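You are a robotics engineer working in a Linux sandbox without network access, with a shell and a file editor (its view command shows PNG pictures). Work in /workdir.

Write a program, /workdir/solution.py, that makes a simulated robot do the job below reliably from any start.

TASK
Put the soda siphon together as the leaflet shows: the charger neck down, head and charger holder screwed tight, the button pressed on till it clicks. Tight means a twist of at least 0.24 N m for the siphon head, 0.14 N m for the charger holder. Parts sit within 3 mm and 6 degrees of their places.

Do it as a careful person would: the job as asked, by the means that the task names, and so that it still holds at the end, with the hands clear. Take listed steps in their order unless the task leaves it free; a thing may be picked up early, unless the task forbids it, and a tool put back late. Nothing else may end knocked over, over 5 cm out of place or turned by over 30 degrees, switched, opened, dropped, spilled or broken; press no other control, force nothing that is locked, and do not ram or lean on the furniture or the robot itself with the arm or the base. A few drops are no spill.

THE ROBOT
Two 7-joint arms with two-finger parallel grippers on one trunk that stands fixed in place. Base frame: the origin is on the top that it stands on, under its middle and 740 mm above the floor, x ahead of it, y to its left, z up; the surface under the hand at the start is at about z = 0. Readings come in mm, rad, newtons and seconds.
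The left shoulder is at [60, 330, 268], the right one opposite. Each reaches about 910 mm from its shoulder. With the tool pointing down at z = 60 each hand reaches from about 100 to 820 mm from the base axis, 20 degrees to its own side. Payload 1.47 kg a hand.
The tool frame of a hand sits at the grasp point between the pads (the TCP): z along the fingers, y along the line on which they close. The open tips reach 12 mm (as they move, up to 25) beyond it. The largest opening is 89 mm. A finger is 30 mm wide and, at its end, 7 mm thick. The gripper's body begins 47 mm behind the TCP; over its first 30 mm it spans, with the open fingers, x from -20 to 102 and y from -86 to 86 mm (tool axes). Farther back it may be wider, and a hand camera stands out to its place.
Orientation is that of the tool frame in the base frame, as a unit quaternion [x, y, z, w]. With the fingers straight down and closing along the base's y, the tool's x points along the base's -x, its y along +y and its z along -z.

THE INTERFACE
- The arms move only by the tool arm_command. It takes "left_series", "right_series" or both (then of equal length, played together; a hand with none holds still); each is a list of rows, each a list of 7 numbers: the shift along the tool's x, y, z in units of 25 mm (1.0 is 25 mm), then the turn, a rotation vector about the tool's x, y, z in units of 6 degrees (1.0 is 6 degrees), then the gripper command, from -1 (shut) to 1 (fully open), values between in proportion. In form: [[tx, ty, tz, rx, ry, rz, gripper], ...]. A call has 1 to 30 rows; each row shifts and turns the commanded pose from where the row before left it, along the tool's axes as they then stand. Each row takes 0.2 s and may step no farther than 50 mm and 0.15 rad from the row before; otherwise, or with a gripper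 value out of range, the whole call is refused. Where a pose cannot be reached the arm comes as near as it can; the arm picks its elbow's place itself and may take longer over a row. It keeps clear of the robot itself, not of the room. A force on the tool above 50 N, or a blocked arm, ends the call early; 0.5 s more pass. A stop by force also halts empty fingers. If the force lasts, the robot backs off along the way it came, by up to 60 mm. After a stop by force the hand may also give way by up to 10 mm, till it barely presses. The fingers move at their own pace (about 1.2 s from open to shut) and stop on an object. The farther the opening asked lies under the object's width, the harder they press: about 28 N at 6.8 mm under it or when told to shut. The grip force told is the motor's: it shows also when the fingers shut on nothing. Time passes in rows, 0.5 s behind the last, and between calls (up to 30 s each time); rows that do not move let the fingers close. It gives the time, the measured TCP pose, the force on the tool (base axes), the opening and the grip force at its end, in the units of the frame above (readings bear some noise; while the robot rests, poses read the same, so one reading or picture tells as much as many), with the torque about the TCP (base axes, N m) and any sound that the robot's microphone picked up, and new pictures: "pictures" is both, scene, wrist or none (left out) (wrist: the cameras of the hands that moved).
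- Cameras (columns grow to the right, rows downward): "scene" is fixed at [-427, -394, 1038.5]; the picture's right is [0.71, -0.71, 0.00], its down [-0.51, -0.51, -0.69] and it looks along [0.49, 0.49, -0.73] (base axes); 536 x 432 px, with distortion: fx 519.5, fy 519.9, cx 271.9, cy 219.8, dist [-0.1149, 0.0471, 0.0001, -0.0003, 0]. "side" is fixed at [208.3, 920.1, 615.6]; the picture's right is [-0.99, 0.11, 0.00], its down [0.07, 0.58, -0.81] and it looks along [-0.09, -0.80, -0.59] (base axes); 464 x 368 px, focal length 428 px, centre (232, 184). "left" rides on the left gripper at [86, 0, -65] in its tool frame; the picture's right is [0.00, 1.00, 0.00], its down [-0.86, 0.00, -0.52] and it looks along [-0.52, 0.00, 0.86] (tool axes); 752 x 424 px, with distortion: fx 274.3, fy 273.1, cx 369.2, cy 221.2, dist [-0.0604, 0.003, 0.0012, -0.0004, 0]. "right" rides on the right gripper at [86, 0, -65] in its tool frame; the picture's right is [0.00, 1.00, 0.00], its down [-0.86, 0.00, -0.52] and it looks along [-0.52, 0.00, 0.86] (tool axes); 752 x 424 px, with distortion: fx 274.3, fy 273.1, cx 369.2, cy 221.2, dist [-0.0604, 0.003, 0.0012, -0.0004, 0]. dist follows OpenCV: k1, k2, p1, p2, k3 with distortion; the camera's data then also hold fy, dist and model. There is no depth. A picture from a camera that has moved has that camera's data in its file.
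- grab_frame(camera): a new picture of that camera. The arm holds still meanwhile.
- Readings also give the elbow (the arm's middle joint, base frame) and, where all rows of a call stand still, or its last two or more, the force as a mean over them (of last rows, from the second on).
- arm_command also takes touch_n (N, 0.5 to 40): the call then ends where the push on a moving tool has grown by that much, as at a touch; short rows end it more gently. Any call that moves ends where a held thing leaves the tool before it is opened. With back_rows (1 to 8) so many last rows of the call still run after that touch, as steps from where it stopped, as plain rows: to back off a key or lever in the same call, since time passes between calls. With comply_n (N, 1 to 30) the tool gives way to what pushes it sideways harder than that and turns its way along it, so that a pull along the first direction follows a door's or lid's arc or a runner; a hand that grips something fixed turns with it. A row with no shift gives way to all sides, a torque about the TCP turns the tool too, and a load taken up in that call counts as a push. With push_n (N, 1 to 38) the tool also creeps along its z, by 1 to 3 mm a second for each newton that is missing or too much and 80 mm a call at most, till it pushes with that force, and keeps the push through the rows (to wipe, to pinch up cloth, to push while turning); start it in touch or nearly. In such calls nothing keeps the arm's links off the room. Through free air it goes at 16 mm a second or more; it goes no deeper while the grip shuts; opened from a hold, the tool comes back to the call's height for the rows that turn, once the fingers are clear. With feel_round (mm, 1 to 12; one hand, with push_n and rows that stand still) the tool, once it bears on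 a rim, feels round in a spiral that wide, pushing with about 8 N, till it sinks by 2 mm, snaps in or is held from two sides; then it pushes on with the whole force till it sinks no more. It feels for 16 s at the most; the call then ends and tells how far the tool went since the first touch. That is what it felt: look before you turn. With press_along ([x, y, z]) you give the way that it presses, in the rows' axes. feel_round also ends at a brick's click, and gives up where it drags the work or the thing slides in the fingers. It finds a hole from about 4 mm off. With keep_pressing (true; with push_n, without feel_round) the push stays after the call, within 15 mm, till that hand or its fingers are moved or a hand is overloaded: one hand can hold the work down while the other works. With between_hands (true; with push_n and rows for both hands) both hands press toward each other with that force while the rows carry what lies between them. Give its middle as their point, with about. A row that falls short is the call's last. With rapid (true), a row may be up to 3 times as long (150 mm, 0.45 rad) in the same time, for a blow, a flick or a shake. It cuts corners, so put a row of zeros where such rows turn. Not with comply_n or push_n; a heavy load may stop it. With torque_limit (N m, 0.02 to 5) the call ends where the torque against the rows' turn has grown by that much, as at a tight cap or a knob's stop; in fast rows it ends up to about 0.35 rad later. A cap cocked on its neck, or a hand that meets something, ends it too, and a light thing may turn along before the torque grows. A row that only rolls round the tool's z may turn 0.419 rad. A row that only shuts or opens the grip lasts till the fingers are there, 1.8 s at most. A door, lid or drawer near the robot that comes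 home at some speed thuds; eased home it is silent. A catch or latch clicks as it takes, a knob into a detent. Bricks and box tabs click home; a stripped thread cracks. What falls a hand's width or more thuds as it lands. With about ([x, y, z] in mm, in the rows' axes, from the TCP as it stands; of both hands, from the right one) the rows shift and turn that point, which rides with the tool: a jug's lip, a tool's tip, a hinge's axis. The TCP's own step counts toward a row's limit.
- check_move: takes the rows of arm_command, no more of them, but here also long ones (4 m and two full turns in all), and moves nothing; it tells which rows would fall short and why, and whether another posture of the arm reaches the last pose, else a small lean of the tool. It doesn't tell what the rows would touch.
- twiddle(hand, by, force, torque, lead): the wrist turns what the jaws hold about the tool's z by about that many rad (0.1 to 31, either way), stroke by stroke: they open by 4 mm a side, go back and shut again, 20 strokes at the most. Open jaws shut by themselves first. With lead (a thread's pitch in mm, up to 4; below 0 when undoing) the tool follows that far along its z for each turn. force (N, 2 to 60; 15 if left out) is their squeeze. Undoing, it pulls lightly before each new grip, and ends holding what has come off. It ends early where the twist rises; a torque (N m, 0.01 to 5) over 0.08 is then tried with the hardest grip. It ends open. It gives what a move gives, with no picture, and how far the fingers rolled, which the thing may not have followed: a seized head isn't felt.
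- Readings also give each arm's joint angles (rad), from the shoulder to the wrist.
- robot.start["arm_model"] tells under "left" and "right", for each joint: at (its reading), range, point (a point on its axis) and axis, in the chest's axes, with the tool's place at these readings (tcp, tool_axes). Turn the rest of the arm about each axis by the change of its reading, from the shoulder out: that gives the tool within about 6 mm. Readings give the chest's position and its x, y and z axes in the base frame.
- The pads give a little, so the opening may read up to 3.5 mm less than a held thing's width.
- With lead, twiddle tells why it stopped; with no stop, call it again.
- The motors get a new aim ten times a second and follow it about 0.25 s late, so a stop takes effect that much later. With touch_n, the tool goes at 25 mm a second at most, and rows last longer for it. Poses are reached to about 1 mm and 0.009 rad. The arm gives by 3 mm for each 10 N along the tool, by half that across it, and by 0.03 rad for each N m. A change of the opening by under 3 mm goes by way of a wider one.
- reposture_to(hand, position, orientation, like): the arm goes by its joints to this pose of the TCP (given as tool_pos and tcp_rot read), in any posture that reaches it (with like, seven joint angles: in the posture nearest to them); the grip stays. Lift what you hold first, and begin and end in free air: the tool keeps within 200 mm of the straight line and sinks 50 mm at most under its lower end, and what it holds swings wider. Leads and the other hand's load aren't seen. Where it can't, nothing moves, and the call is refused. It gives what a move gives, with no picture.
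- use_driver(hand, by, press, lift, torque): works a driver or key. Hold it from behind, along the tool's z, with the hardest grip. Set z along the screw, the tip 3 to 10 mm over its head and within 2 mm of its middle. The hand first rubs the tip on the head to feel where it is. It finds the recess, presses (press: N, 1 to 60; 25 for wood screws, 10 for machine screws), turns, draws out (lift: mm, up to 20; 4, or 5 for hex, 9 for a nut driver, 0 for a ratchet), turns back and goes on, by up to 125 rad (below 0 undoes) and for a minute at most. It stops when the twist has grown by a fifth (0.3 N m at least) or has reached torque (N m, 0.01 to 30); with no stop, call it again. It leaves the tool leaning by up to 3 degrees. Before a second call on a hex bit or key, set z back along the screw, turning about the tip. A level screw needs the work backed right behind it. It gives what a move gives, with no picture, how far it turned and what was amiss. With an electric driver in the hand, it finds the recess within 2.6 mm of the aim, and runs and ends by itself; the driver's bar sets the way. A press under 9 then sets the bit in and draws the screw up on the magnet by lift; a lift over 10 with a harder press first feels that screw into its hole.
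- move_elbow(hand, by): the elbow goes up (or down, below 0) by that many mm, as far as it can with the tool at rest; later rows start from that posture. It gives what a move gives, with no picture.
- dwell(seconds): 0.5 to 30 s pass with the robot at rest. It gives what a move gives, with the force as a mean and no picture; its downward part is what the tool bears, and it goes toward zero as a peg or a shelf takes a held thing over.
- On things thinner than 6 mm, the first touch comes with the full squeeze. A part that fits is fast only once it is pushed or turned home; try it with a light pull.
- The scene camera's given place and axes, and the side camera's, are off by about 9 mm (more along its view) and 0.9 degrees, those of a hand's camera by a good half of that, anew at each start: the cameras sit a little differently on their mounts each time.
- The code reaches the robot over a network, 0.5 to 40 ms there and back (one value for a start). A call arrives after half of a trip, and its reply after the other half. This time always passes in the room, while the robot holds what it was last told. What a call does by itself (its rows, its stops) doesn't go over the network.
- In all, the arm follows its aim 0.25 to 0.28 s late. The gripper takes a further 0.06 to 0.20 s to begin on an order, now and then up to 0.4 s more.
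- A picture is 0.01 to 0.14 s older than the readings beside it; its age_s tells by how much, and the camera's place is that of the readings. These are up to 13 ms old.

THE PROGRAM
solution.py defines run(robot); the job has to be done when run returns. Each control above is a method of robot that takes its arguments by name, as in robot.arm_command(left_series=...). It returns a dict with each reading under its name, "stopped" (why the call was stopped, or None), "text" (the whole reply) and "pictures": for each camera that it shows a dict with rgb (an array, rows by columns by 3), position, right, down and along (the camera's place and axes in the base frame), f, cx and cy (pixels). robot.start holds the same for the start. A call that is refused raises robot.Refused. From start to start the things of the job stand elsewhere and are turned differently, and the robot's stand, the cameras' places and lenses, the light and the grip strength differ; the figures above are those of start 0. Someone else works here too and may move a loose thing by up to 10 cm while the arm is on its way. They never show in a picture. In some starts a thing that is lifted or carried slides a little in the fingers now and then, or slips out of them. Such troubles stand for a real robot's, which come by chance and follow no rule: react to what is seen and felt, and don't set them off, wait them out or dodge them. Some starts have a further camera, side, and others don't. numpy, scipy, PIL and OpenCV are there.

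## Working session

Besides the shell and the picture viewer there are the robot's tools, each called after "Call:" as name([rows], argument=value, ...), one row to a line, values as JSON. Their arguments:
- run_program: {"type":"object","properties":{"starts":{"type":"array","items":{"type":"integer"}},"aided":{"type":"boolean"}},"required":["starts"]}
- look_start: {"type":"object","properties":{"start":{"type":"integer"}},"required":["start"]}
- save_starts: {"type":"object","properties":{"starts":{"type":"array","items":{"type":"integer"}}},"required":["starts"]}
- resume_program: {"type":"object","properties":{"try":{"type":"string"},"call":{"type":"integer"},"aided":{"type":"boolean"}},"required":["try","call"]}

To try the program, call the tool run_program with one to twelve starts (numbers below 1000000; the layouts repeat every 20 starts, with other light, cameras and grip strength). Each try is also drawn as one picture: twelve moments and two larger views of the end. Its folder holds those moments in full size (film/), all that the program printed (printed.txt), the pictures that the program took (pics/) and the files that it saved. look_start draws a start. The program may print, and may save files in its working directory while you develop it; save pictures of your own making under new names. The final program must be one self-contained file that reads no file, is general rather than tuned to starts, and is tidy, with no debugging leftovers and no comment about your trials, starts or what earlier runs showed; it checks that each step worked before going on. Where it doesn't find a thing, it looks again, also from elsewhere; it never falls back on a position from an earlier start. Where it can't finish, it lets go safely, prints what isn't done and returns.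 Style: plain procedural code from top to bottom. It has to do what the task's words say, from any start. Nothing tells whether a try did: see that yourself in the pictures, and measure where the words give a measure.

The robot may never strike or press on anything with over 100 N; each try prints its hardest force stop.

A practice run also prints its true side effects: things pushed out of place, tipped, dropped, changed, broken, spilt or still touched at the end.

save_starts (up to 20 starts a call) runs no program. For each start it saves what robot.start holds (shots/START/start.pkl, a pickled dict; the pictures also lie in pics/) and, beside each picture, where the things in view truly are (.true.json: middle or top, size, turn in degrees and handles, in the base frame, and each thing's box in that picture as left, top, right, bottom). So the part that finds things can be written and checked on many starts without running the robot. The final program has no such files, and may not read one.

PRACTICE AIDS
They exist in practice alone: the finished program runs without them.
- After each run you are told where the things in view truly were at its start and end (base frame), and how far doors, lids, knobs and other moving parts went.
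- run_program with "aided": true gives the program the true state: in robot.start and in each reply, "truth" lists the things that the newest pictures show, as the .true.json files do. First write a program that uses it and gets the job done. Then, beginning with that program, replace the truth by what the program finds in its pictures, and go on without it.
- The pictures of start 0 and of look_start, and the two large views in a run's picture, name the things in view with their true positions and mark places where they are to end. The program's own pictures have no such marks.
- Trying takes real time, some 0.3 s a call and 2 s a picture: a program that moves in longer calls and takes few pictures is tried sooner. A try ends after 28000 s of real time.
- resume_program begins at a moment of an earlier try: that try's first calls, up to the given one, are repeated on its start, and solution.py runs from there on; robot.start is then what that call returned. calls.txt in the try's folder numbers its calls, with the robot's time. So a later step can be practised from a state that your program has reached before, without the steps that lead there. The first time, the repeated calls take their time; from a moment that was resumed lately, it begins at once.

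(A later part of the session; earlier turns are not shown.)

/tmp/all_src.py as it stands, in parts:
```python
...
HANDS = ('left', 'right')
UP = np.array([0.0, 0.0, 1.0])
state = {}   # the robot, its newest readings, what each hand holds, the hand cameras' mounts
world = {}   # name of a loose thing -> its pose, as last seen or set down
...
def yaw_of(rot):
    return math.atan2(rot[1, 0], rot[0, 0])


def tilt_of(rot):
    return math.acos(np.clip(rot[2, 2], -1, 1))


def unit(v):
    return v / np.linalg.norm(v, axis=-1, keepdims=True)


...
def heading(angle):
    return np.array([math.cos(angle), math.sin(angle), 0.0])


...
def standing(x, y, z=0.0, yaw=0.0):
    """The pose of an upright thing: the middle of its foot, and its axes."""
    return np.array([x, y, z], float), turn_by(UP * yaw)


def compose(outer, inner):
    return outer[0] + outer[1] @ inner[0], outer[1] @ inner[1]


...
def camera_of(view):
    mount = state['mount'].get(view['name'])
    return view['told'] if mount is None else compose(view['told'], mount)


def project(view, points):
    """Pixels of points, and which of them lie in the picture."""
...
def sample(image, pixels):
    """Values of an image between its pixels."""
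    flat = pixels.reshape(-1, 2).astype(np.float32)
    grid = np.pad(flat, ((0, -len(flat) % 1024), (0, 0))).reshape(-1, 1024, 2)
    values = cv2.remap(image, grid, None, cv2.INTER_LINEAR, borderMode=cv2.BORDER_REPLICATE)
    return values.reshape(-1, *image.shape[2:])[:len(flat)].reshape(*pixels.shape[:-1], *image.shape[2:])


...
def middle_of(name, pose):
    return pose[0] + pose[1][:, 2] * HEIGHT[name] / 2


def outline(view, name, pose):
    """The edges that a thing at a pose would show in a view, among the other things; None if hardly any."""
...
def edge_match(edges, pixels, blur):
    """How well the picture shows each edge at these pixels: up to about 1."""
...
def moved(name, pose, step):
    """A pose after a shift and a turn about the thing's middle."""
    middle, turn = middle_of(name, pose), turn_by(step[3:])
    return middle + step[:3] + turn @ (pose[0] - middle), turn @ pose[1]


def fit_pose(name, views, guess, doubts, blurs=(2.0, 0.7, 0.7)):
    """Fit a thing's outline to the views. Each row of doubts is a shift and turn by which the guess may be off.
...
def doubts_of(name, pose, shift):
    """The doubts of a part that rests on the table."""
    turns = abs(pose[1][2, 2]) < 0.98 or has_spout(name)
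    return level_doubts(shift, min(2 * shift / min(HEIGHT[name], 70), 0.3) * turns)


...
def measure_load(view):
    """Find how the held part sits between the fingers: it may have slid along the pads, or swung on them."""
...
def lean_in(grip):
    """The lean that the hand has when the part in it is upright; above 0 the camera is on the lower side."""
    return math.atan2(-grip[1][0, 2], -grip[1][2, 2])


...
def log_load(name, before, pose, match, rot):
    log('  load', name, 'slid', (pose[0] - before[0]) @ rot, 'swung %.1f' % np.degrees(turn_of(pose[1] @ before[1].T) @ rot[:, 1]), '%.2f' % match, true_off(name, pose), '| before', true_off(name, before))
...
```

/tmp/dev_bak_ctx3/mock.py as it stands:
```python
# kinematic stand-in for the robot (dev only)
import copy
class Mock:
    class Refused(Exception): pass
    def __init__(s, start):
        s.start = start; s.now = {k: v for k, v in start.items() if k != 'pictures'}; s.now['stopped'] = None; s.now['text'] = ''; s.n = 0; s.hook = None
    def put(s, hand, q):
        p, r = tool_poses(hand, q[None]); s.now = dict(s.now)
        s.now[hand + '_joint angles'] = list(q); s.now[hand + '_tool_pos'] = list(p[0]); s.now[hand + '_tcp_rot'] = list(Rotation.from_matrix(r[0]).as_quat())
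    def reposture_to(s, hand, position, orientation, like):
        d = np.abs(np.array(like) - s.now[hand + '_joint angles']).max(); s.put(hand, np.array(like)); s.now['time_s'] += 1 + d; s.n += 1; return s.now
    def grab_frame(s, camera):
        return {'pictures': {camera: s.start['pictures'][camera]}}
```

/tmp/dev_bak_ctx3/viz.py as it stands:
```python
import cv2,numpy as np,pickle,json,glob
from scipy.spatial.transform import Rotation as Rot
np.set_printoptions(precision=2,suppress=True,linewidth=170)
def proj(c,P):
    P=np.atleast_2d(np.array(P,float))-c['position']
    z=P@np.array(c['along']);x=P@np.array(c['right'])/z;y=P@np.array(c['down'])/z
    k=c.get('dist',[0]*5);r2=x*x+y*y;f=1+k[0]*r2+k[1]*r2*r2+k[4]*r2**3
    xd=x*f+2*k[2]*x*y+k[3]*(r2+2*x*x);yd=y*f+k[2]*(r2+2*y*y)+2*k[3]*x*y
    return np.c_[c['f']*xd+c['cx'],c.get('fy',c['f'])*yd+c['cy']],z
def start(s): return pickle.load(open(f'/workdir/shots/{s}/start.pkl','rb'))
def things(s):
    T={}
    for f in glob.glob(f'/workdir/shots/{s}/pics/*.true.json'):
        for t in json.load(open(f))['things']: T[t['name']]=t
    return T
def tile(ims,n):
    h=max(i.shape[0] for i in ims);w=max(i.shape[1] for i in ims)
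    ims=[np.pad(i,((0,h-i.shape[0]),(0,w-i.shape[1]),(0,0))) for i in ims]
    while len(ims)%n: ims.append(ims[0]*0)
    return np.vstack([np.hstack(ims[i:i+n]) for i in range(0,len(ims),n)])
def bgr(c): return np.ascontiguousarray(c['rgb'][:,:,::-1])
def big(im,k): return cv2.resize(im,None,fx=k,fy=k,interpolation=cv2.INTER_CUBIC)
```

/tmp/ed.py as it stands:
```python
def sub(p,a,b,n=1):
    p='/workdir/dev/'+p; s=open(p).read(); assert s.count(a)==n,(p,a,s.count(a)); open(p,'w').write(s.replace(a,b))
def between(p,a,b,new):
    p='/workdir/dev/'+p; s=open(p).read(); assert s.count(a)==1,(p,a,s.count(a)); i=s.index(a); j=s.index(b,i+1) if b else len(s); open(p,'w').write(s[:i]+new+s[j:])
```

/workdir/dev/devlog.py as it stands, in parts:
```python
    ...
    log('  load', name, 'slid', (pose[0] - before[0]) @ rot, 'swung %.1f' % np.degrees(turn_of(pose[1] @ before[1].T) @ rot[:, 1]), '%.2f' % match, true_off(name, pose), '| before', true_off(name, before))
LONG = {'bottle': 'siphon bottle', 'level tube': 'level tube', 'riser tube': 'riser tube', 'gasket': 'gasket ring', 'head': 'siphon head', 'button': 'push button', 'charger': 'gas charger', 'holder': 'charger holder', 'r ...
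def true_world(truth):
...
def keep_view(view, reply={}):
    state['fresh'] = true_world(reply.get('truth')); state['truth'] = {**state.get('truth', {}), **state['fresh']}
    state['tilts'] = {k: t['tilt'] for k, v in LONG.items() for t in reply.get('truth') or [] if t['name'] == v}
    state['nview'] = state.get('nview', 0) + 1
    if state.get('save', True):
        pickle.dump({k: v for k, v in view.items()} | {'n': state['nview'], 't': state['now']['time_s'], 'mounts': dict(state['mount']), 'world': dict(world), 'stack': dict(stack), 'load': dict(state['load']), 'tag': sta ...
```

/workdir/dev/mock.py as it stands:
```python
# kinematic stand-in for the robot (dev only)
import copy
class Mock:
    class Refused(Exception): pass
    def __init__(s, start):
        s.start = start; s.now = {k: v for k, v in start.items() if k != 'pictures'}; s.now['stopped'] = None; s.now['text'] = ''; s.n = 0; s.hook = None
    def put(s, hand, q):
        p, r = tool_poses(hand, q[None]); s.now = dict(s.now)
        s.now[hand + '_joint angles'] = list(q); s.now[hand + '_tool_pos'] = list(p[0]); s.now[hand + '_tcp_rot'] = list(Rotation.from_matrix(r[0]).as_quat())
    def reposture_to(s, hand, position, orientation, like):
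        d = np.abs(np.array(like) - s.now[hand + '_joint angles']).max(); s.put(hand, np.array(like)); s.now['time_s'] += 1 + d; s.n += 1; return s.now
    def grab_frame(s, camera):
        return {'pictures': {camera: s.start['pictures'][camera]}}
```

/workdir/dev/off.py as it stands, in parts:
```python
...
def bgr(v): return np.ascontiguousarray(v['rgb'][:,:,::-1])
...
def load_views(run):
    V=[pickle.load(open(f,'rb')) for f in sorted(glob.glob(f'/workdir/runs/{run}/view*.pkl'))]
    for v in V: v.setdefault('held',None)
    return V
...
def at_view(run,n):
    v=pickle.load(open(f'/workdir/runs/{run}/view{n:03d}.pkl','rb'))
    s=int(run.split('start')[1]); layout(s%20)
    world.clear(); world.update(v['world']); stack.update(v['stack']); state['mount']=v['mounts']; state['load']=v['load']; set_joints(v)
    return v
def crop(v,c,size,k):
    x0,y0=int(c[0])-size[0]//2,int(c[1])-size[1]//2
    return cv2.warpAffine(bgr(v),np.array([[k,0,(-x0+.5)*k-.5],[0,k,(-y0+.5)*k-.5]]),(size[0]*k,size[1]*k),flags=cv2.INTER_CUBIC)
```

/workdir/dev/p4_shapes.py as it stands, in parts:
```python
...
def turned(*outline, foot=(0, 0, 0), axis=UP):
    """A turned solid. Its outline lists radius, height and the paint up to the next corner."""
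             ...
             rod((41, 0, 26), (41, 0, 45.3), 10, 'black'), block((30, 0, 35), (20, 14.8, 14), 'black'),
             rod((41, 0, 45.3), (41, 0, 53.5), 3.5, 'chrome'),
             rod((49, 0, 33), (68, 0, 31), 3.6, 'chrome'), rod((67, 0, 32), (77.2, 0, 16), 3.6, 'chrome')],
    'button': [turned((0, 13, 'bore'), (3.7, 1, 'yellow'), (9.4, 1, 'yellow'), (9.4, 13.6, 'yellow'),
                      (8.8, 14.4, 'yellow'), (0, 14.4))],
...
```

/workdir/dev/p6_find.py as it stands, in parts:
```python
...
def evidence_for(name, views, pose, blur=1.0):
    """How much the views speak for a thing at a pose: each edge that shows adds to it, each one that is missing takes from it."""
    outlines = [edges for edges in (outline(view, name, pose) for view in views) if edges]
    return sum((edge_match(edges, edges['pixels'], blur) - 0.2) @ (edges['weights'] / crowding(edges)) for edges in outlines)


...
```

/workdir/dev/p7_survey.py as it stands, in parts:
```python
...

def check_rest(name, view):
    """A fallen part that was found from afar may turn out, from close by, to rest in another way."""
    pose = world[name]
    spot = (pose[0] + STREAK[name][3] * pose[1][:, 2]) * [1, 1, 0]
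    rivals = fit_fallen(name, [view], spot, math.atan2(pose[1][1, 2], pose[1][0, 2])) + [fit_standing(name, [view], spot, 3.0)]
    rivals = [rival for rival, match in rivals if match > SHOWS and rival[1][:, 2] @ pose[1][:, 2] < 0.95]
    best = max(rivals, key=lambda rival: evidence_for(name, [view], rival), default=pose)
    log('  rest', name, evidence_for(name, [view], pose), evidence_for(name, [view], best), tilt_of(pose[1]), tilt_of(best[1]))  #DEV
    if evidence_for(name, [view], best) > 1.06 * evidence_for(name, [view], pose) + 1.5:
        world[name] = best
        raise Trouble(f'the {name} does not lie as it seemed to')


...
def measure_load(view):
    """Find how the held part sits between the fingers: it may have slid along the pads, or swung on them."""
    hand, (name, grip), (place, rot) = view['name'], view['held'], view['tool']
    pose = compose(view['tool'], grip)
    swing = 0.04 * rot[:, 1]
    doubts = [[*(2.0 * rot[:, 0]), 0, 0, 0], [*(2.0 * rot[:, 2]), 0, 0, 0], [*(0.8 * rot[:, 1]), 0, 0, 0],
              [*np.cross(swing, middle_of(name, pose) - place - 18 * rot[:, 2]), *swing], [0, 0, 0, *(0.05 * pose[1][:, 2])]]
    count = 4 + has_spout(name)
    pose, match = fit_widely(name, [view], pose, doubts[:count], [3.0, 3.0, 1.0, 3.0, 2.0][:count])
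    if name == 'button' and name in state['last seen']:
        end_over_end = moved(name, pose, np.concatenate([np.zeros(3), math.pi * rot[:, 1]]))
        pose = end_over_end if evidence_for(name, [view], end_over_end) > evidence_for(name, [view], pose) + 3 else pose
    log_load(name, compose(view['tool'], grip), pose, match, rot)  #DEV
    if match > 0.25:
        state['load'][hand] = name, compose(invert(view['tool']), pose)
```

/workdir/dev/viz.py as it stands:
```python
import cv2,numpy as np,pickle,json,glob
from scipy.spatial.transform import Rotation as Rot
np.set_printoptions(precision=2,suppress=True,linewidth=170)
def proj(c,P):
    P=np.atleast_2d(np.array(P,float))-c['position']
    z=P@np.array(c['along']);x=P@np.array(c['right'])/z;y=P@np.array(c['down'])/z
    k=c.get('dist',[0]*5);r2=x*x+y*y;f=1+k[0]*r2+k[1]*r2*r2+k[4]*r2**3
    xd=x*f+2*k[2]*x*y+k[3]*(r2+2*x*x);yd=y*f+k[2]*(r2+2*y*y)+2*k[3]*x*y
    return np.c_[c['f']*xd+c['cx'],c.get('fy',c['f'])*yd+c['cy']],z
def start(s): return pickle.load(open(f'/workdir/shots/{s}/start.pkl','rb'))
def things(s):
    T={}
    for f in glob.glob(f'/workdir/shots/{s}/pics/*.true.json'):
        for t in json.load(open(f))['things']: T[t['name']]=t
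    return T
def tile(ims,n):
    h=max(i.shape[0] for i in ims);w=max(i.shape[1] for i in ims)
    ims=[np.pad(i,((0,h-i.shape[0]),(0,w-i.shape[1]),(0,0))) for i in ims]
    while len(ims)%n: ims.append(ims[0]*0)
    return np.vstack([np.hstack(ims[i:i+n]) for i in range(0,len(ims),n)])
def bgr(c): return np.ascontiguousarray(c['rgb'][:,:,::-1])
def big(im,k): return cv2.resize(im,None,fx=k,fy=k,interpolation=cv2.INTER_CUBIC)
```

```bash
cd /workdir; cat > /tmp/t61.py <<'E'
exec(open('/workdir/dev/off.py').read())
ims=[]
for run,t in (('030_start28',1136),('030_start20',1035),('030_start38',880),('030_start38',356)):
    for f in sorted(glob.glob(f'/workdir/runs/{run}/view*.pkl')):
        v=pickle.load(open(f,'rb'))
        if abs(v['t']-t)<1: break
    v=at_view(run,v['n'])
    tb=v['truth']['bottle']; 
    pose=standing(*tb[0][:2],0,yaw_of(world['bottle'][1]))
    print(run,v['n'],world['bottle'][0]-tb[0])
    e=outline(v,'bottle',pose)
    im=cv2.resize(bgr(v),None,fx=2,fy=2,interpolation=cv2.INTER_CUBIC)
    m=edge_match(e,e['pixels'],0.7)
    for p,q in zip(e['pixels'],m): cv2.circle(im,(int((p[0]*2+.5)*16),int((p[1]*2+.5)*16)),16,(0,255,0) if q>.4 else (255,255,0) if q>.1 else (255,0,255),-1,cv2.LINE_AA,4)
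    ims.append(im[:, 380:1120])
cv2.imwrite('/workdir/v/a.png',np.vstack([np.hstack(ims[:2]),np.hstack(ims[2:])]))
E
python /tmp/t61.py
```

```text
030_start28 82 [0.45 1.12 0.  ]
030_start20 82 [0.31 0.05 0.  ]
030_start38 83 [ 0.02 -0.81  0.  ]
030_start38 36 [-0.51 -0.45  0.  ]
```

View /workdir/v/a.png

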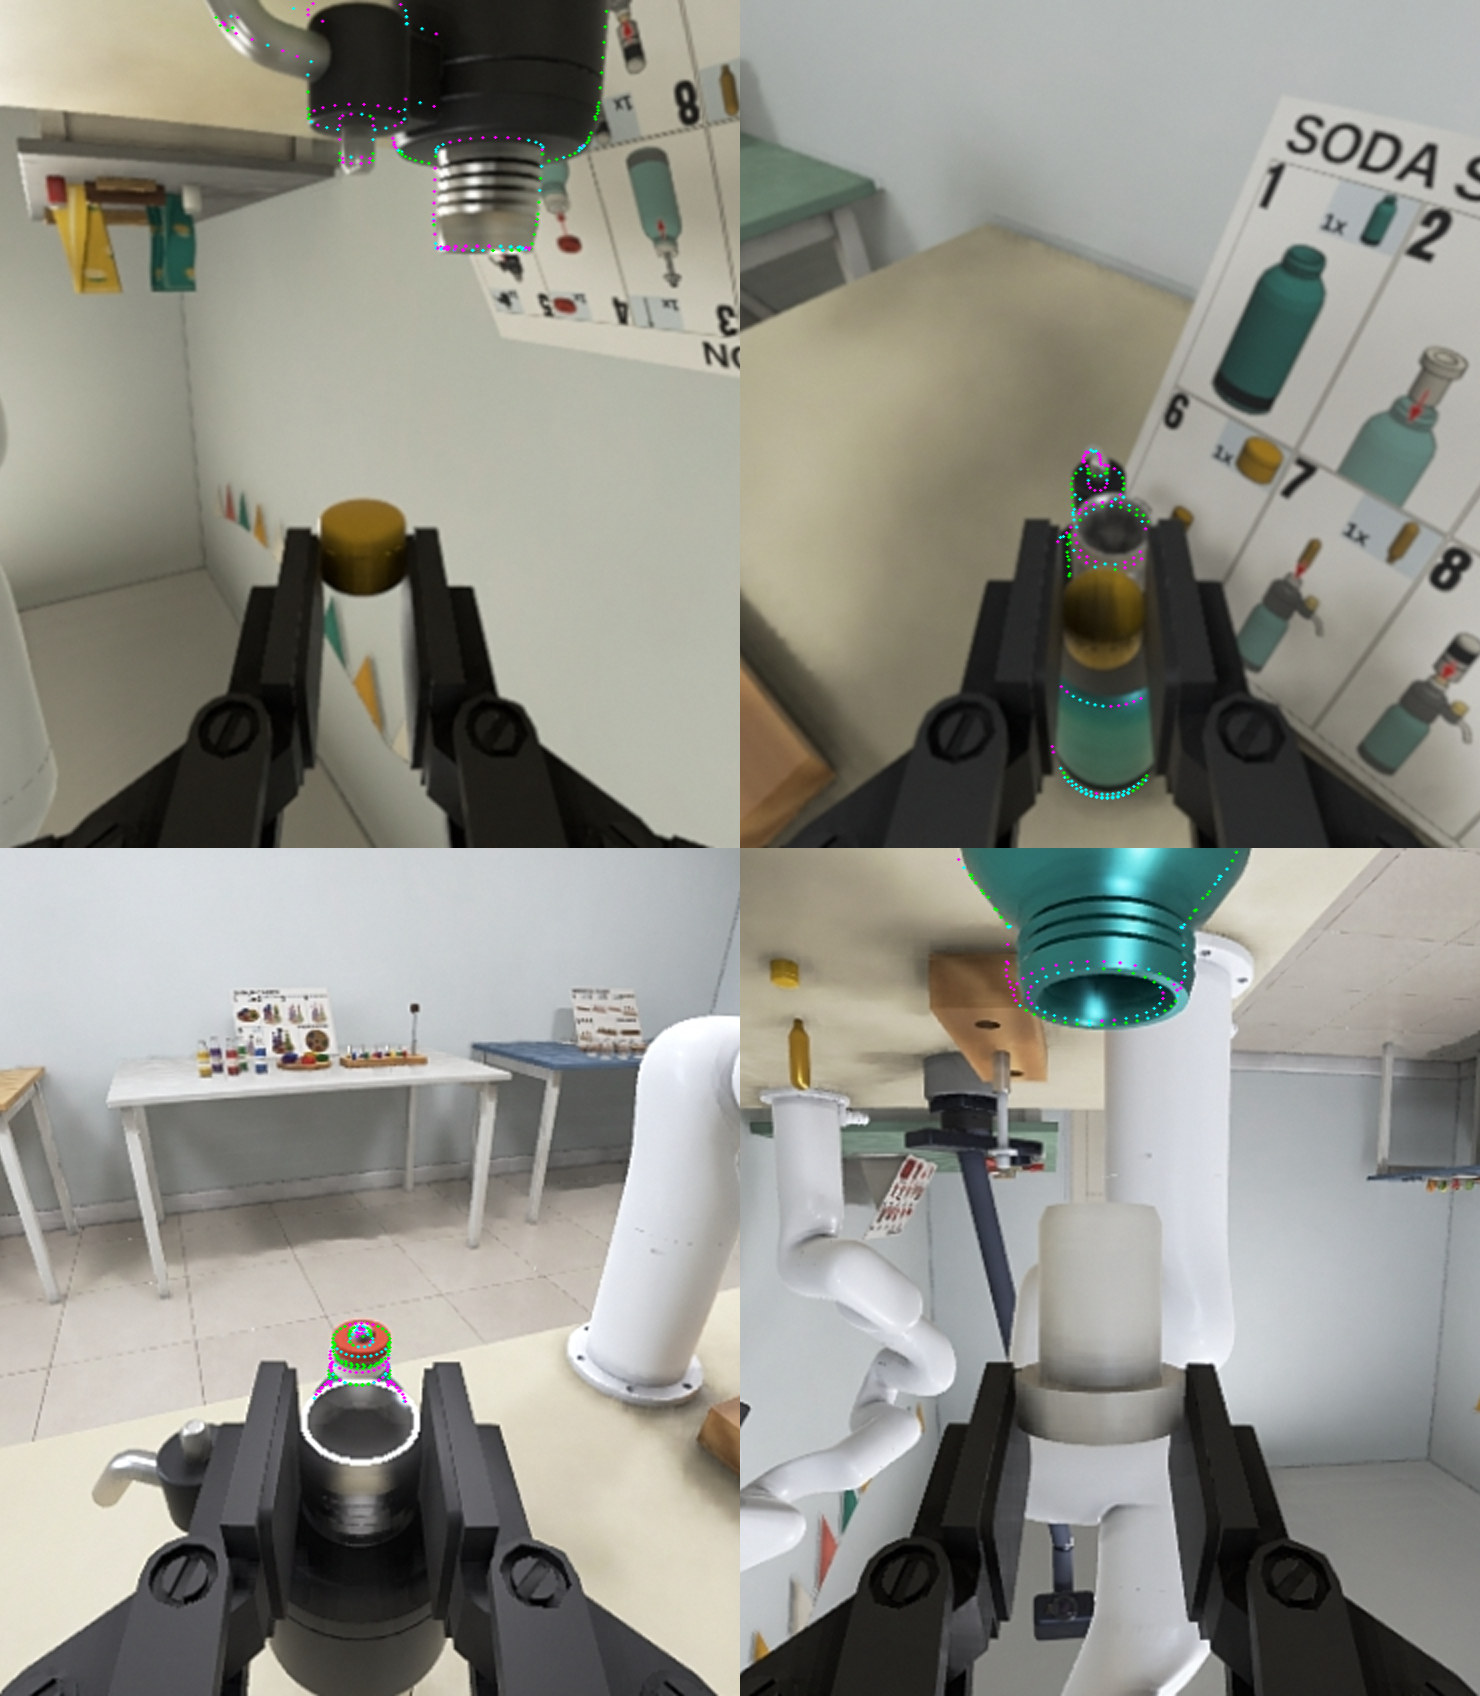

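```bash
cd /workdir; cat > /tmp/t62.py <<'E'
exec(open('/workdir/dev/off.py').read())
ims=[]
for run in ('030_start28','030_start20','030_start25','030_start32','030_start30'):
    for f in sorted(glob.glob(f'/workdir/runs/{run}/view*.pkl')):
        v=pickle.load(open(f,'rb'))
        if v.get('held') and v['held'][0]=='button':
            v=at_view(run,v['n'])
            T={t['name']:t for t in v['raw truth'] or []}
            pose=compose(v['tool'],v['held'][1])
            c=project(v,middle_of('button',pose))[0]
            im=crop(v,c,(60,70),4)
            flip=moved('button',pose,np.r_[0,0,0,math.pi*v['tool'][1][:,1]])
            cv2.putText(im,'%s %d t%s'%(run[-2:],v['n'],T.get('push button',{}).get('tilt')),(2,14),0,.5,(0,0,255),1)
            cv2.putText(im,'lean %.2f e %.0f %.0f'%(lean_in(v['held'][1]),evidence_for('button',[v],pose),evidence_for('button',[v],flip)),(2,30),0,.5,(0,0,255),1)
            ims.append(im)
while len(ims)%7: ims.append(ims[0]*0)
cv2.imwrite('/workdir/v/a.png',np.vstack([np.hstack(ims[i:i+7]) for i in range(0,len(ims),7)]))
E
python /tmp/t62.py; cat dev/p6_find.py
```

```text
# ---------------------------------------------------------------- finding the things on the table

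# lightness, redness and yellowness that a paint shows against the table
SEEN_TINTS = {'teal': (-0.45, -0.58, -0.22), 'white': (0.09, -0.03, -0.11), 'grey': (-0.03, -0.04, -0.12),
              'red': (-0.3, 0.68, 0.33), 'black': (-0.66, -0.03, -0.1), 'yellow': (-0.13, 0.11, 0.58),
              'gold': (-0.38, 0.2, 0.55), 'wood': (-0.14, 0.18, 0.22)}

# height, radius and paint of the rings by which a standing thing shows
MARKS = {'rack': [(40, 0, 'wood')], 'bottle': [(40, 0, 'teal'), (100, 20, 'teal')], 'head': [(12, 0, 'black'), (40, 19, 'black')],
         'gasket': [(7, 11, 'red')], 'charger': [(25, 0, 'gold'), (50, 0, 'gold')], 'button': [(12, 4, 'yellow')],
         'holder': [(25, 0, 'black'), (70, 8, 'grey')], 'level tube': [(40, 12, 'white')]}
CELL = 4.0
SHOWS = 0.36   # an outline that matches better than this is the thing's


def table_cells(step, margin):
    """A grid of spots on the table."""
    centre, axes = state['table']
    x, y = [np.arange(margin - size / 2, size / 2 - margin, step) for size in TABLE_SIZE]
    return np.stack([*np.meshgrid(x, y, indexing='ij'), np.zeros((len(x), len(y)))], -1) @ axes.T + centre


def prepare(view):
    """Give a view its tints against the table's, and the depths at which the robot or the leaflet hides things."""
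    if 'tints' not in view:
        view['depth'] = depth_map(view, solids_of('leaflet', world['leaflet']) if 'leaflet' in world else ())
        tints = tints_of(view, 0.8)
        weights, pixels = sight_in(view, table_cells(12, 15))
        view['tints'] = tints - np.median(sample(tints, pixels[weights > 0]) if weights.any() else tints[0], 0)
    return view


def sight_in(view, points):
    """How well a prepared view shows each point, from 0 to 1, and at which pixel."""
    pixels, inside = project(view, points)
    far = np.linalg.norm(points - camera_of(view)[0], axis=-1)
    return (inside & (far < sample(view['depth'], pixels)) & (far < 900)) * np.minimum((450 / far) ** 2, 1), pixels


def paint_maps(views, cells, marks):
    """For each height and paint: how much the views agree that this paint is at this height over each cell."""
    sums = {mark: 0.0 for mark in marks}
    seen = {height: 0.2 for height, _ in marks}
    for view in map(prepare, views):
        for height in seen:
            weights, pixels = sight_in(view, cells + UP * height)
            seen[height] = seen[height] + weights
            tints = sample(view['tints'], pixels)
            for paint in [paint for at, paint in marks if at == height]:
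                wanted = np.array(SEEN_TINTS[paint], np.float32)
                off = (tints - wanted) / (np.array([0.17, 0.04, 0.02], np.float32) + np.abs(wanted) * [0.1, 0.3, 0.3])
                sums[height, paint] = sums[height, paint] + weights * np.exp(-0.5 * np.einsum('...i,...i', off, off))
    return {mark: (total / seen[mark[0]]).astype(np.float32) for mark, total in sums.items()}


def likely_spots(maps, cells, marks, free, count):
    """The free cells where the marks show best."""
    likeness = 1.0
    for height, radius, paint in marks:
        ring = np.exp(-(np.hypot(*np.mgrid[-7:8, -7:8]) - radius / CELL) ** 2).astype(np.float32)
        likeness = likeness * (cv2.filter2D(maps[height, paint], -1, ring / ring.sum()).clip(0) + 0.02) ** (1 / len(marks))
    likeness = (likeness - cv2.GaussianBlur(likeness, (0, 0), 40 / CELL)) * free
    peaks = (likeness == ndimage.maximum_filter(likeness, 9)) & (likeness > 0.04)
    return cells[peaks][np.argsort(-likeness[peaks])[:count]]


def nearest_views(views, point, count):
    seeing = [view for view in views if sight_in(prepare(view), point[None])[0][0] > 0]
    return sorted(seeing, key=lambda view: np.linalg.norm(camera_of(view)[0] - point))[:count]


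def crowding(edges):
    """How many edges of an outline fall on the same line in the picture as each one."""
    pixels, normal, spacing = edges['pixels'].astype(np.float32), edges['normal'], np.float32(edges['spacing'])
    across, along = [way @ pixels.T - (way * pixels).sum(1, keepdims=True) for way in (normal, normal[:, ::-1] * np.float32([1, -1]))]
    close = np.exp(-(across / 1.8) ** 2 - (along / spacing) ** 2) * (normal @ normal.T) ** 2
    return np.maximum(close @ edges['weights'] / (math.sqrt(math.pi) * min(spacing / 2.5, 1.5)), 1)


def evidence_for(name, views, pose, blur=1.0):
    """How much the views speak for a thing at a pose: each edge that shows adds to it, each one that is missing takes from it."""
    outlines = [edges for edges in (outline(view, name, pose) for view in views) if edges]
    return sum((edge_match(edges, edges['pixels'], blur) - 0.2) @ (edges['weights'] / crowding(edges)) for edges in outlines)


def has_spout(name):
    return name == 'head' or (name == 'bottle' and 'head' in stack)


def fit_standing(name, views, foot, doubt):
    """Fit an upright thing near a spot; for the head, find which way the spout points too."""
    views = nearest_views(views, foot + UP * HEIGHT[name] * 0.6, 5)
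    pose, match = fit_pose(name, views, standing(*foot), level_doubts(doubt))
    if has_spout(name) and match > 0.2:
        pose = max((standing(*pose[0], yaw) for yaw in np.arange(48) * math.pi / 24), key=lambda p: evidence_for(name, views[:3], p, 1.4))
        pose, match = fit_pose(name, views, pose, level_doubts(1.5, 0.15))
    return pose, match


def find_leaflet(views, spots):
    """The leaflet is the sloping sheet on which most of the spots lie that were matched between pictures."""
    spots = spots[on_table(spots, -20) & (spots[:, 2] > 12) & (spots[:, 2] < LEAFLET_SIZE[2])]
    best, most = None, 25
    for yaw in np.radians(np.arange(0, 360, 1.0)):
        local = spots @ turn_by(UP * yaw)
        feet = local[:, 1] - local[:, 2] / math.tan(LEAFLET_SLOPE)
        counts, bins = np.histogram(feet, np.arange(-1500, 1500, 4))
        near = np.abs(feet - bins[np.convolve(counts, [1, 1], 'same').argmax()]) < 6
        if near.sum() > most:
            middle = np.percentile(local[near, 0], [2, 98]).mean(), np.median(feet[near]) + LEAFLET_SIZE[1] / 2, 0
            best, most = standing(*turn_by(UP * yaw) @ middle, yaw), near.sum()
    if best is None:
        return None
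    doubts = [[*(15 * best[1][:, 0]), 0, 0, 0], [*(2 * best[1][:, 1]), 0, 0, 0], [0, 0, 0, 0, 0, 0.01]]
    pose, match = fit_pose('leaflet', views, best, doubts)
    log('leaflet', most, pose[0] - best[0], match)  #DEV
    return pose if match > 0.25 else best


def find_rack(views, cells, wood):
    """The rack is the largest patch of wood colour."""
    patches, count = ndimage.label(cv2.GaussianBlur(wood, (0, 0), 2.0) > max(0.4 * wood.max(), 0.1))
    if not count:
        return None
    spots = cells[patches == 1 + np.bincount(patches.ravel())[1:].argmax()]
    lengthwise = np.linalg.svd(spots - spots.mean(0), full_matrices=False)[2][0]
    guess = standing(*spots.mean(0), math.atan2(lengthwise[1], lengthwise[0]))
    doubts = [[*(12 * lengthwise), 0, 0, 0], [*(5 * np.cross(UP, lengthwise)), 0, 0, 0], [0, 0, 0, 0, 0, 0.05]]
    pose, match = fit_pose('rack', nearest_views(views, guess[0] + UP * 40, 5), guess, doubts)
    log('rack', len(spots), pose[0] - guess[0], match)  #DEV
    return pose if match > 0.25 else None


def find_standing(names, views):
    """Look for things that stand on the table or in the rack, and note those that show."""
    cells = table_cells(CELL, 5)
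    maps = paint_maps(views, cells, {(height, paint) for name in names for height, _, paint in MARKS.get(name, ())})
    if 'rack' in names and (pose := find_rack(views, cells, maps[40, 'wood'])):
        world['rack'] = pose
    for name in [name for name in (*list(MARKS)[1:], 'riser tube') if name in names]:
        if name in MARKS:
            feet = likely_spots(maps, cells, MARKS[name], room_distance(cells + UP * 20) > 2, 8)
        else:
            feet = [world['rack'][0] + UP * 6] if 'rack' in world else []
        best = SHOWS
        for foot in feet:
            pose, match = fit_standing(name, views, foot, 4.0)
            state.setdefault('cands', []).append((name, 0, match, pose, foot))  #DEV
            if match > best:
                best, found = match, pose
            if best > 0.5:
                break
        if best > SHOWS:
            world[name] = found
            log_found(name, best)  #DEV


# ---------------------------------------------------------------- finding a part that has fallen or been moved

# the paint that a part shows when it lies, its height then, its length, and how far its middle is from the part's foot
STREAK = {'bottle': ('teal', 35, 100, 62), 'level tube': ('white', 18, 24, 22), 'riser tube': ('grey', 9, 120, 66),
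          'gasket': ('red', 16, 0, 4), 'head': ('black', 28, 30, 24), 'button': ('yellow', 10, 0, 7.5),
          'charger': ('gold', 10, 45, 35), 'holder': ('black', 22, 12, 48)}

# the tilts, and the turns about their own axes, in which the parts come to rest when they fall
ON_ITS_SIDE, UPSIDE_DOWN = (math.pi / 2, 0.0), (math.pi, 0.0)
RESTS = {'bottle': [ON_ITS_SIDE], 'level tube': [(1.42, 0.0), UPSIDE_DOWN], 'riser tube': [(1.5, 0.0)], 'gasket': [ON_ITS_SIDE],
         'head': [(math.pi / 2, 1.29), (math.pi / 2, -1.29)], 'button': [ON_ITS_SIDE, UPSIDE_DOWN],
         'charger': [ON_ITS_SIDE], 'holder': [ON_ITS_SIDE, UPSIDE_DOWN]}


def resting(name, spot, tilt, spin, yaw):
    """The pose of a part that rests on the table over a spot, its top tilted toward yaw."""
    rot = turn_by(UP * yaw) @ turn_by([0.0, tilt, 0.0]) @ turn_by(UP * spin)
    pose = spot - STREAK[name][3] * rot[:, 2], rot
    return shifted(pose, -UP * skin_of(name, pose)[:, 2].min())


def doubts_of(name, pose, shift):
    """The doubts of a part that rests on the table."""
    turns = abs(pose[1][2, 2]) < 0.98 or has_spout(name)
    return level_doubts(shift, min(2 * shift / min(HEIGHT[name], 70), 0.3) * turns)


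def likely_streaks(name, views, cells, free, count):
    """The spots and directions in which a streak of a part's paint shows best."""
    paint, height, length, _ = STREAK[name]
    shows = paint_maps(views, cells, [(height, paint)])[height, paint] * free
    grid, yaws = np.mgrid[-17:18, -17:18].transpose(1, 2, 0) * CELL, np.arange(36) * math.pi / 36
    likeness = []
    for yaw in yaws:
        along, across = np.abs(grid @ turn_by(UP * yaw)[:2, :2]).transpose(2, 0, 1)
        core, halo = [np.exp(-(np.maximum(along - length / 2, 0) ** 2 + across ** 2) / wide ** 2) for wide in (4.0, 25.0)]
        likeness.append(cv2.filter2D(shows, -1, core / core.sum() - halo / halo.sum()))
    best = np.max(likeness, 0)
    peaks = (best == ndimage.maximum_filter(best, 11)) & (best > 0.03)
    order = np.argsort(-best[peaks])[:count]
    return list(zip(cells[peaks][order], yaws[np.argmax(likeness, 0)][peaks][order] + yaw_of(state['table'][1])))


def fit_fallen(name, views, spot, yaw):
    """Fit a part near a spot in each way in which it may have come to rest. Returns the best poses with their matches."""
    views = nearest_views(views, spot + UP * STREAK[name][1], 4)
    fits = []
    for rest in RESTS[name]:
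        count = 1 if rest == UPSIDE_DOWN else 2 if STREAK[name][2] > 40 else 12
        seeds = [resting(name, spot, *rest, yaw + 2 * math.pi * k / count) for k in range(count)]
        rough = [fit_pose(name, views[:3], seed, doubts_of(name, seed, 6.0), (2.0,))[0] for seed in seeds]
        rough.sort(key=lambda pose: -evidence_for(name, views, pose, 1.4))
        fits += [fit_pose(name, views, pose, doubts_of(name, pose, 2.5)) for pose in rough[:3]]
    return fits


def fit_leaning(name, views, spot):
    """Fit a part near a spot that leans on something, at whatever angle."""
    views, dice = nearest_views(views, spot + UP * STREAK[name][1], 4), state['dice']
    doubts = np.diag([6.0] * 3 + [min(20 / HEIGHT[name], 0.3)] * 3)
    poses = [resting(name, spot, math.acos(dice.uniform(-1, 1)), *dice.uniform(0, 2 * math.pi, 2)) for _ in range(300)]
    for count, scale, blurs in ((25, 1.0, (3.0,)), (8, 0.7, (2.0, 1.4)), (3, 0.4, (1.4, 0.7, 0.7))):
        poses.sort(key=lambda pose: -evidence_for(name, views[:3], pose, blurs[0]))
        fits = [fit_pose(name, views, pose, scale * doubts, blurs) for pose in poses[:count]]
        poses = [pose for pose, _ in fits]
    return [fit for fit in fits if skin_of(name, fit[0])[:, 2].min() > -3]


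def find_part(name, views, near, reach, least=SHOWS):
    """Look for a part within reach of a spot, standing or fallen, and note it if it shows."""
    cells = table_cells(CELL, 5)
    free = (room_distance(cells + UP * 20) > 2) & (np.linalg.norm((cells - near)[..., :2], axis=-1) < reach)
    if name in MARKS:
        maps = paint_maps(views, cells, {(height, paint) for height, _, paint in MARKS[name]})
        feet = likely_spots(maps, cells, MARKS[name], free, 5)
    else:
        world['rack'] = find_rack(views, cells, paint_maps(views, cells, [(40, 'wood')])[40, 'wood']) or world['rack']
        feet = [world['rack'][0] + UP * 6]
    fits = [fit_standing(name, views, foot, 4.0) for foot in feet]
    streaks = [] if name == 'bottle' and stack else likely_streaks(name, views, cells, free, 4)
    for spot, yaw in streaks:
        fits += fit_fallen(name, views, spot, yaw)
    for spot, _ in streaks[:2] if len(views) > 1 else ():
        if all(match < SHOWS + 0.04 for _, match in fits):
            fits += fit_leaning(name, views, spot)
    state['fits'] = fits  #DEV
    fits = [fit for fit in fits if fit[1] > least]
    if fits:
        world[name], match = max(fits, key=lambda fit: evidence_for(name, nearest_views(views, middle_of(name, fit[0]), 4), fit[0]))
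        log_found(name, match)  #DEV
```

View /workdir/v/a.png

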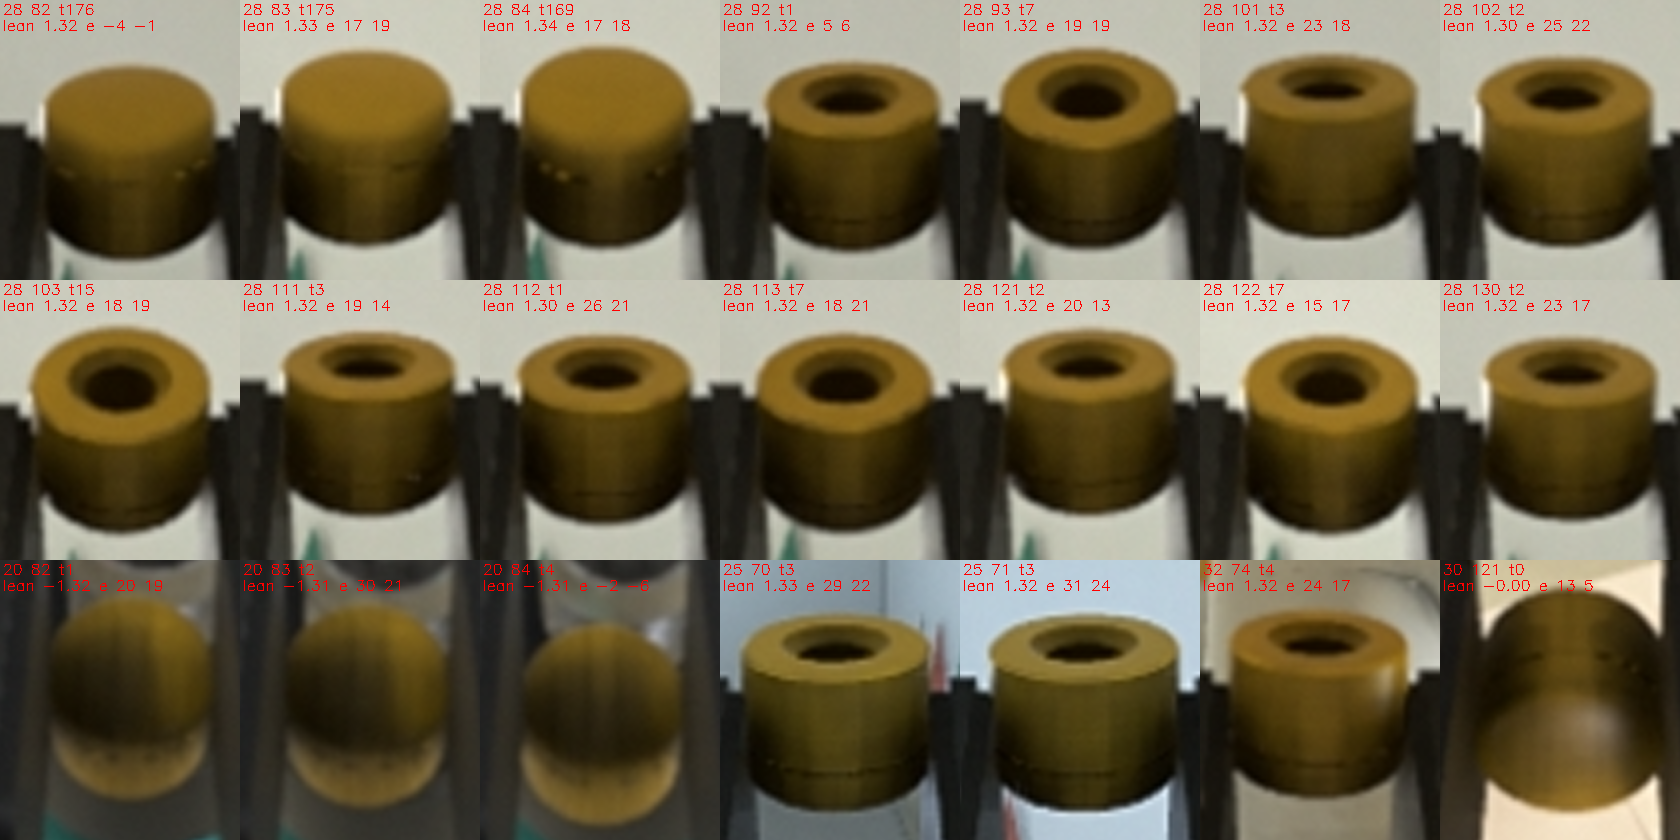

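```bash
cd /workdir; cp -r dev /tmp/dev_ctx8; cat /tmp/ed.py; cat > /tmp/e1.py <<'E'
exec(open('/tmp/ed.py').read())
import os; os.chdir('/workdir/dev')
sub('p4_shapes.py', """turned((0, 13, 'bore'), (3.7, 1, 'yellow'), (9.4, 1, 'yellow'),""", """turned((0, 13, 'bore'), (3.7, 2.8, 'gold'), (5.5, 1, 'yellow'), (9.4, 1, 'yellow'),""")
sub('p4_shapes.py', "(41, 0, 53.5), 3.5", "(41, 0, 55), 3.5")
sub('p7_survey.py', '''def check_rest(name, view):
    """A fallen part that was found from afar may turn out, from close by, to rest in another way."""
    pose = world[name]
''', '''def right_way_round(name, view, pose):
    """The button's ends differ only by the dark bore in its foot. Returns its pose, turned over if the view shows the other end."""
    facing = unit(camera_of(view)[0] - middle_of(name, pose)) @ pose[1][:, 2]
    if name != 'button' or abs(facing) < 0.25:
        return pose
    rings = np.array([[radius * heading(angle) + UP * (14.4 if facing > 0 else 1) for angle in np.arange(12) * math.pi / 6]
                      for radius in (1.2, 2.8, 7.3)])
    light = sample(view['rgb'].sum(-1, dtype=np.float32), project(view, pose[0] + rings @ pose[1].T)[0])
    state['bore'] = facing, light[:2].min() / np.median(light[2])  #DEV
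    has_bore = light[:2].min() < 0.5 * np.median(light[2])
    return pose if has_bore == (facing < 0) else moved(name, pose, np.concatenate([np.zeros(3), math.pi * pose[1][:, 0]]))


def check_rest(name, view):
    """A fallen part that was found from afar may turn out, from close by, to rest in another way."""
    pose = world[name]
''')
sub('p7_survey.py', '''    if evidence_for(name, [view], best) > 1.06 * evidence_for(name, [view], pose) + 1.5:
        world[name] = best
        raise''', '''    clearly_better = evidence_for(name, [view], best) > 1.06 * evidence_for(name, [view], pose) + 1.5
    world[name] = right_way_round(name, view, best if clearly_better else pose)
    if world[name][1][:, 2] @ pose[1][:, 2] < 0.95:
        raise''')
between('p7_survey.py', "    if name == 'button' and name in state['last seen']:", "    log_load(", '''    if name in state['last seen']:
        pose = right_way_round(name, view, pose)
''')
E
python /tmp/e1.py; sed -n 88,140p dev/p7_survey.py
```

```text
def sub(p,a,b,n=1):
    p='/workdir/dev/'+p; s=open(p).read(); assert s.count(a)==n,(p,a,s.count(a)); open(p,'w').write(s.replace(a,b))
def between(p,a,b,new):
    p='/workdir/dev/'+p; s=open(p).read(); assert s.count(a)==1,(p,a,s.count(a)); i=s.index(a); j=s.index(b,i+1) if b else len(s); open(p,'w').write(s[:i]+new+s[j:])
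    else:
        state['last seen'][name] = world.pop(name)[0]
        find_part(name, [view], before[0], 130, SHOWS + 0.1)
    if name not in world or np.linalg.norm(middle_of(name, world[name]) - middle_of(name, before)) > 8 or match < SHOWS - 0.06:
        raise Trouble(f'the {name} is not where it was')
    return view, compose(pose, invert(before))


def right_way_round(name, view, pose):
    """The button's ends differ only by the dark bore in its foot. Returns its pose, turned over if the view shows the other end."""
    facing = unit(camera_of(view)[0] - middle_of(name, pose)) @ pose[1][:, 2]
    if name != 'button' or abs(facing) < 0.25:
        return pose
    rings = np.array([[radius * heading(angle) + UP * (14.4 if facing > 0 else 1) for angle in np.arange(12) * math.pi / 6]
                      for radius in (1.2, 2.8, 7.3)])
    light = sample(view['rgb'].sum(-1, dtype=np.float32), project(view, pose[0] + rings @ pose[1].T)[0])
    state['bore'] = facing, light[:2].min() / np.median(light[2])  #DEV
    has_bore = light[:2].min() < 0.5 * np.median(light[2])
    return pose if has_bore == (facing < 0) else moved(name, pose, np.concatenate([np.zeros(3), math.pi * pose[1][:, 0]]))


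def check_rest(name, view):
    """A fallen part that was found from afar may turn out, from close by, to rest in another way."""
    pose = world[name]
    spot = (pose[0] + STREAK[name][3] * pose[1][:, 2]) * [1, 1, 0]
    rivals = fit_fallen(name, [view], spot, math.atan2(pose[1][1, 2], pose[1][0, 2])) + [fit_standing(name, [view], spot, 3.0)]
    rivals = [rival for rival, match in rivals if match > SHOWS and rival[1][:, 2] @ pose[1][:, 2] < 0.95]
    best = max(rivals, key=lambda rival: evidence_for(name, [view], rival), default=pose)
    log('  rest', name, evidence_for(name, [view], pose), evidence_for(name, [view], best), tilt_of(pose[1]), tilt_of(best[1]))  #DEV
    clearly_better = evidence_for(name, [view], best) > 1.06 * evidence_for(name, [view], pose) + 1.5
    world[name] = right_way_round(name, view, best if clearly_better else pose)
    if world[name][1][:, 2] @ pose[1][:, 2] < 0.95:
        raise Trouble(f'the {name} does not lie as it seemed to')


def fit_widely(name, views, guess, doubts, wider):
    """Fit a part close to a guess, or so many times farther off if it clearly matches better there."""
    close, far = [fit_pose(name, views, guess, np.array(doubts) * np.reshape(scale, (-1, 1))) for scale in (1.0, wider)]
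    return far if far[1] > close[1] + 0.06 else close


def measure_load(view):
    """Find how the held part sits between the fingers: it may have slid along the pads, or swung on them."""
    hand, (name, grip), (place, rot) = view['name'], view['held'], view['tool']
    pose = compose(view['tool'], grip)
    swing = 0.04 * rot[:, 1]
    doubts = [[*(2.0 * rot[:, 0]), 0, 0, 0], [*(2.0 * rot[:, 2]), 0, 0, 0], [*(0.8 * rot[:, 1]), 0, 0, 0],
              [*np.cross(swing, middle_of(name, pose) - place - 18 * rot[:, 2]), *swing], [0, 0, 0, *(0.05 * pose[1][:, 2])]]
    count = 4 + has_spout(name)
    pose, match = fit_widely(name, [view], pose, doubts[:count], [3.0, 3.0, 1.0, 3.0, 2.0][:count])
    if name in state['last seen']:
        pose = right_way_round(name, view, pose)
    log_load(name, compose(view['tool'], grip), pose, match, rot)  #DEV
```

```bash
cd /workdir; cat > /tmp/t63.py <<'E'
exec(open('/workdir/dev/off.py').read())
ims=[]
log=lambda *a:None
for run in ('030_start28','030_start20','030_start25','030_start32','030_start30','027_start21','027_start27','027_start31','027_start34','027_start39','026_start22','026_start33'):
    for f in sorted(glob.glob(f'/workdir/runs/{run}/view*.pkl')):
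        v=pickle.load(open(f,'rb'))
        if v['name'] not in HANDS: continue
        T={t['name']:t for t in v['raw truth'] or []}
        if T.get('push button',{}).get('centre',[0,0,-1])[2]<0: continue
        if v.get('held') and v['held'][0]=='button':
            if run=='030_start28' and v['n']>103: continue
            v=at_view(run,v['n']); state['last seen']['button']=0; state['bore']=(0,0)
            before=compose(v['tool'],v['held'][1]); measure_load(v); pose=compose(v['tool'],state['load'][v['name']][1]); what='held'
        elif 'button' in v['world'] and np.linalg.norm(v['world']['button'][0]-v['tool'][0])<110:
            v=at_view(run,v['n']); before=world['button']; state['bore']=(0,0)
            world['button']=fit_pose('button',[v],before,doubts_of('button',before,4.0))[0]
            try: check_rest('button',v); what='ok'
            except Trouble: what='other'
            pose=world['button']
        else: continue
        c=project(v,middle_of('button',pose))[0]
        k=3 if what=='held' else 5
        im=crop(v,c,(210//k,210//k),k)
        for P,col in ((pose[0],(255,0,0)),(pose[0]+pose[1][:,2]*15,(0,255,0))):
            p=(project(v,P)[0]-np.array(c,int)+210//k//2+.5)*k
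            cv2.circle(im,(int(p[0]),int(p[1])),3,col,-1)
        cv2.putText(im,'%s %d t%s %s %.0f'%(run[-2:],v['n'],T.get('push button',{}).get('tilt'),what,np.degrees(tilt_of(pose[1]))),(2,14),0,.45,(0,0,255),1)
        cv2.putText(im,'face %.2f ratio %.2f'%state['bore'],(2,30),0,.45,(0,0,255),1)
        ims.append(im)
while len(ims)%8: ims.append(ims[0]*0)
cv2.imwrite('/workdir/v/a.png',np.vstack([np.hstack(ims[i:i+8]) for i in range(0,len(ims),8)]))
E
time python /tmp/t63.py
```

```text
real	0m42.449s
user	0m42.999s
sys	0m1.692s
```

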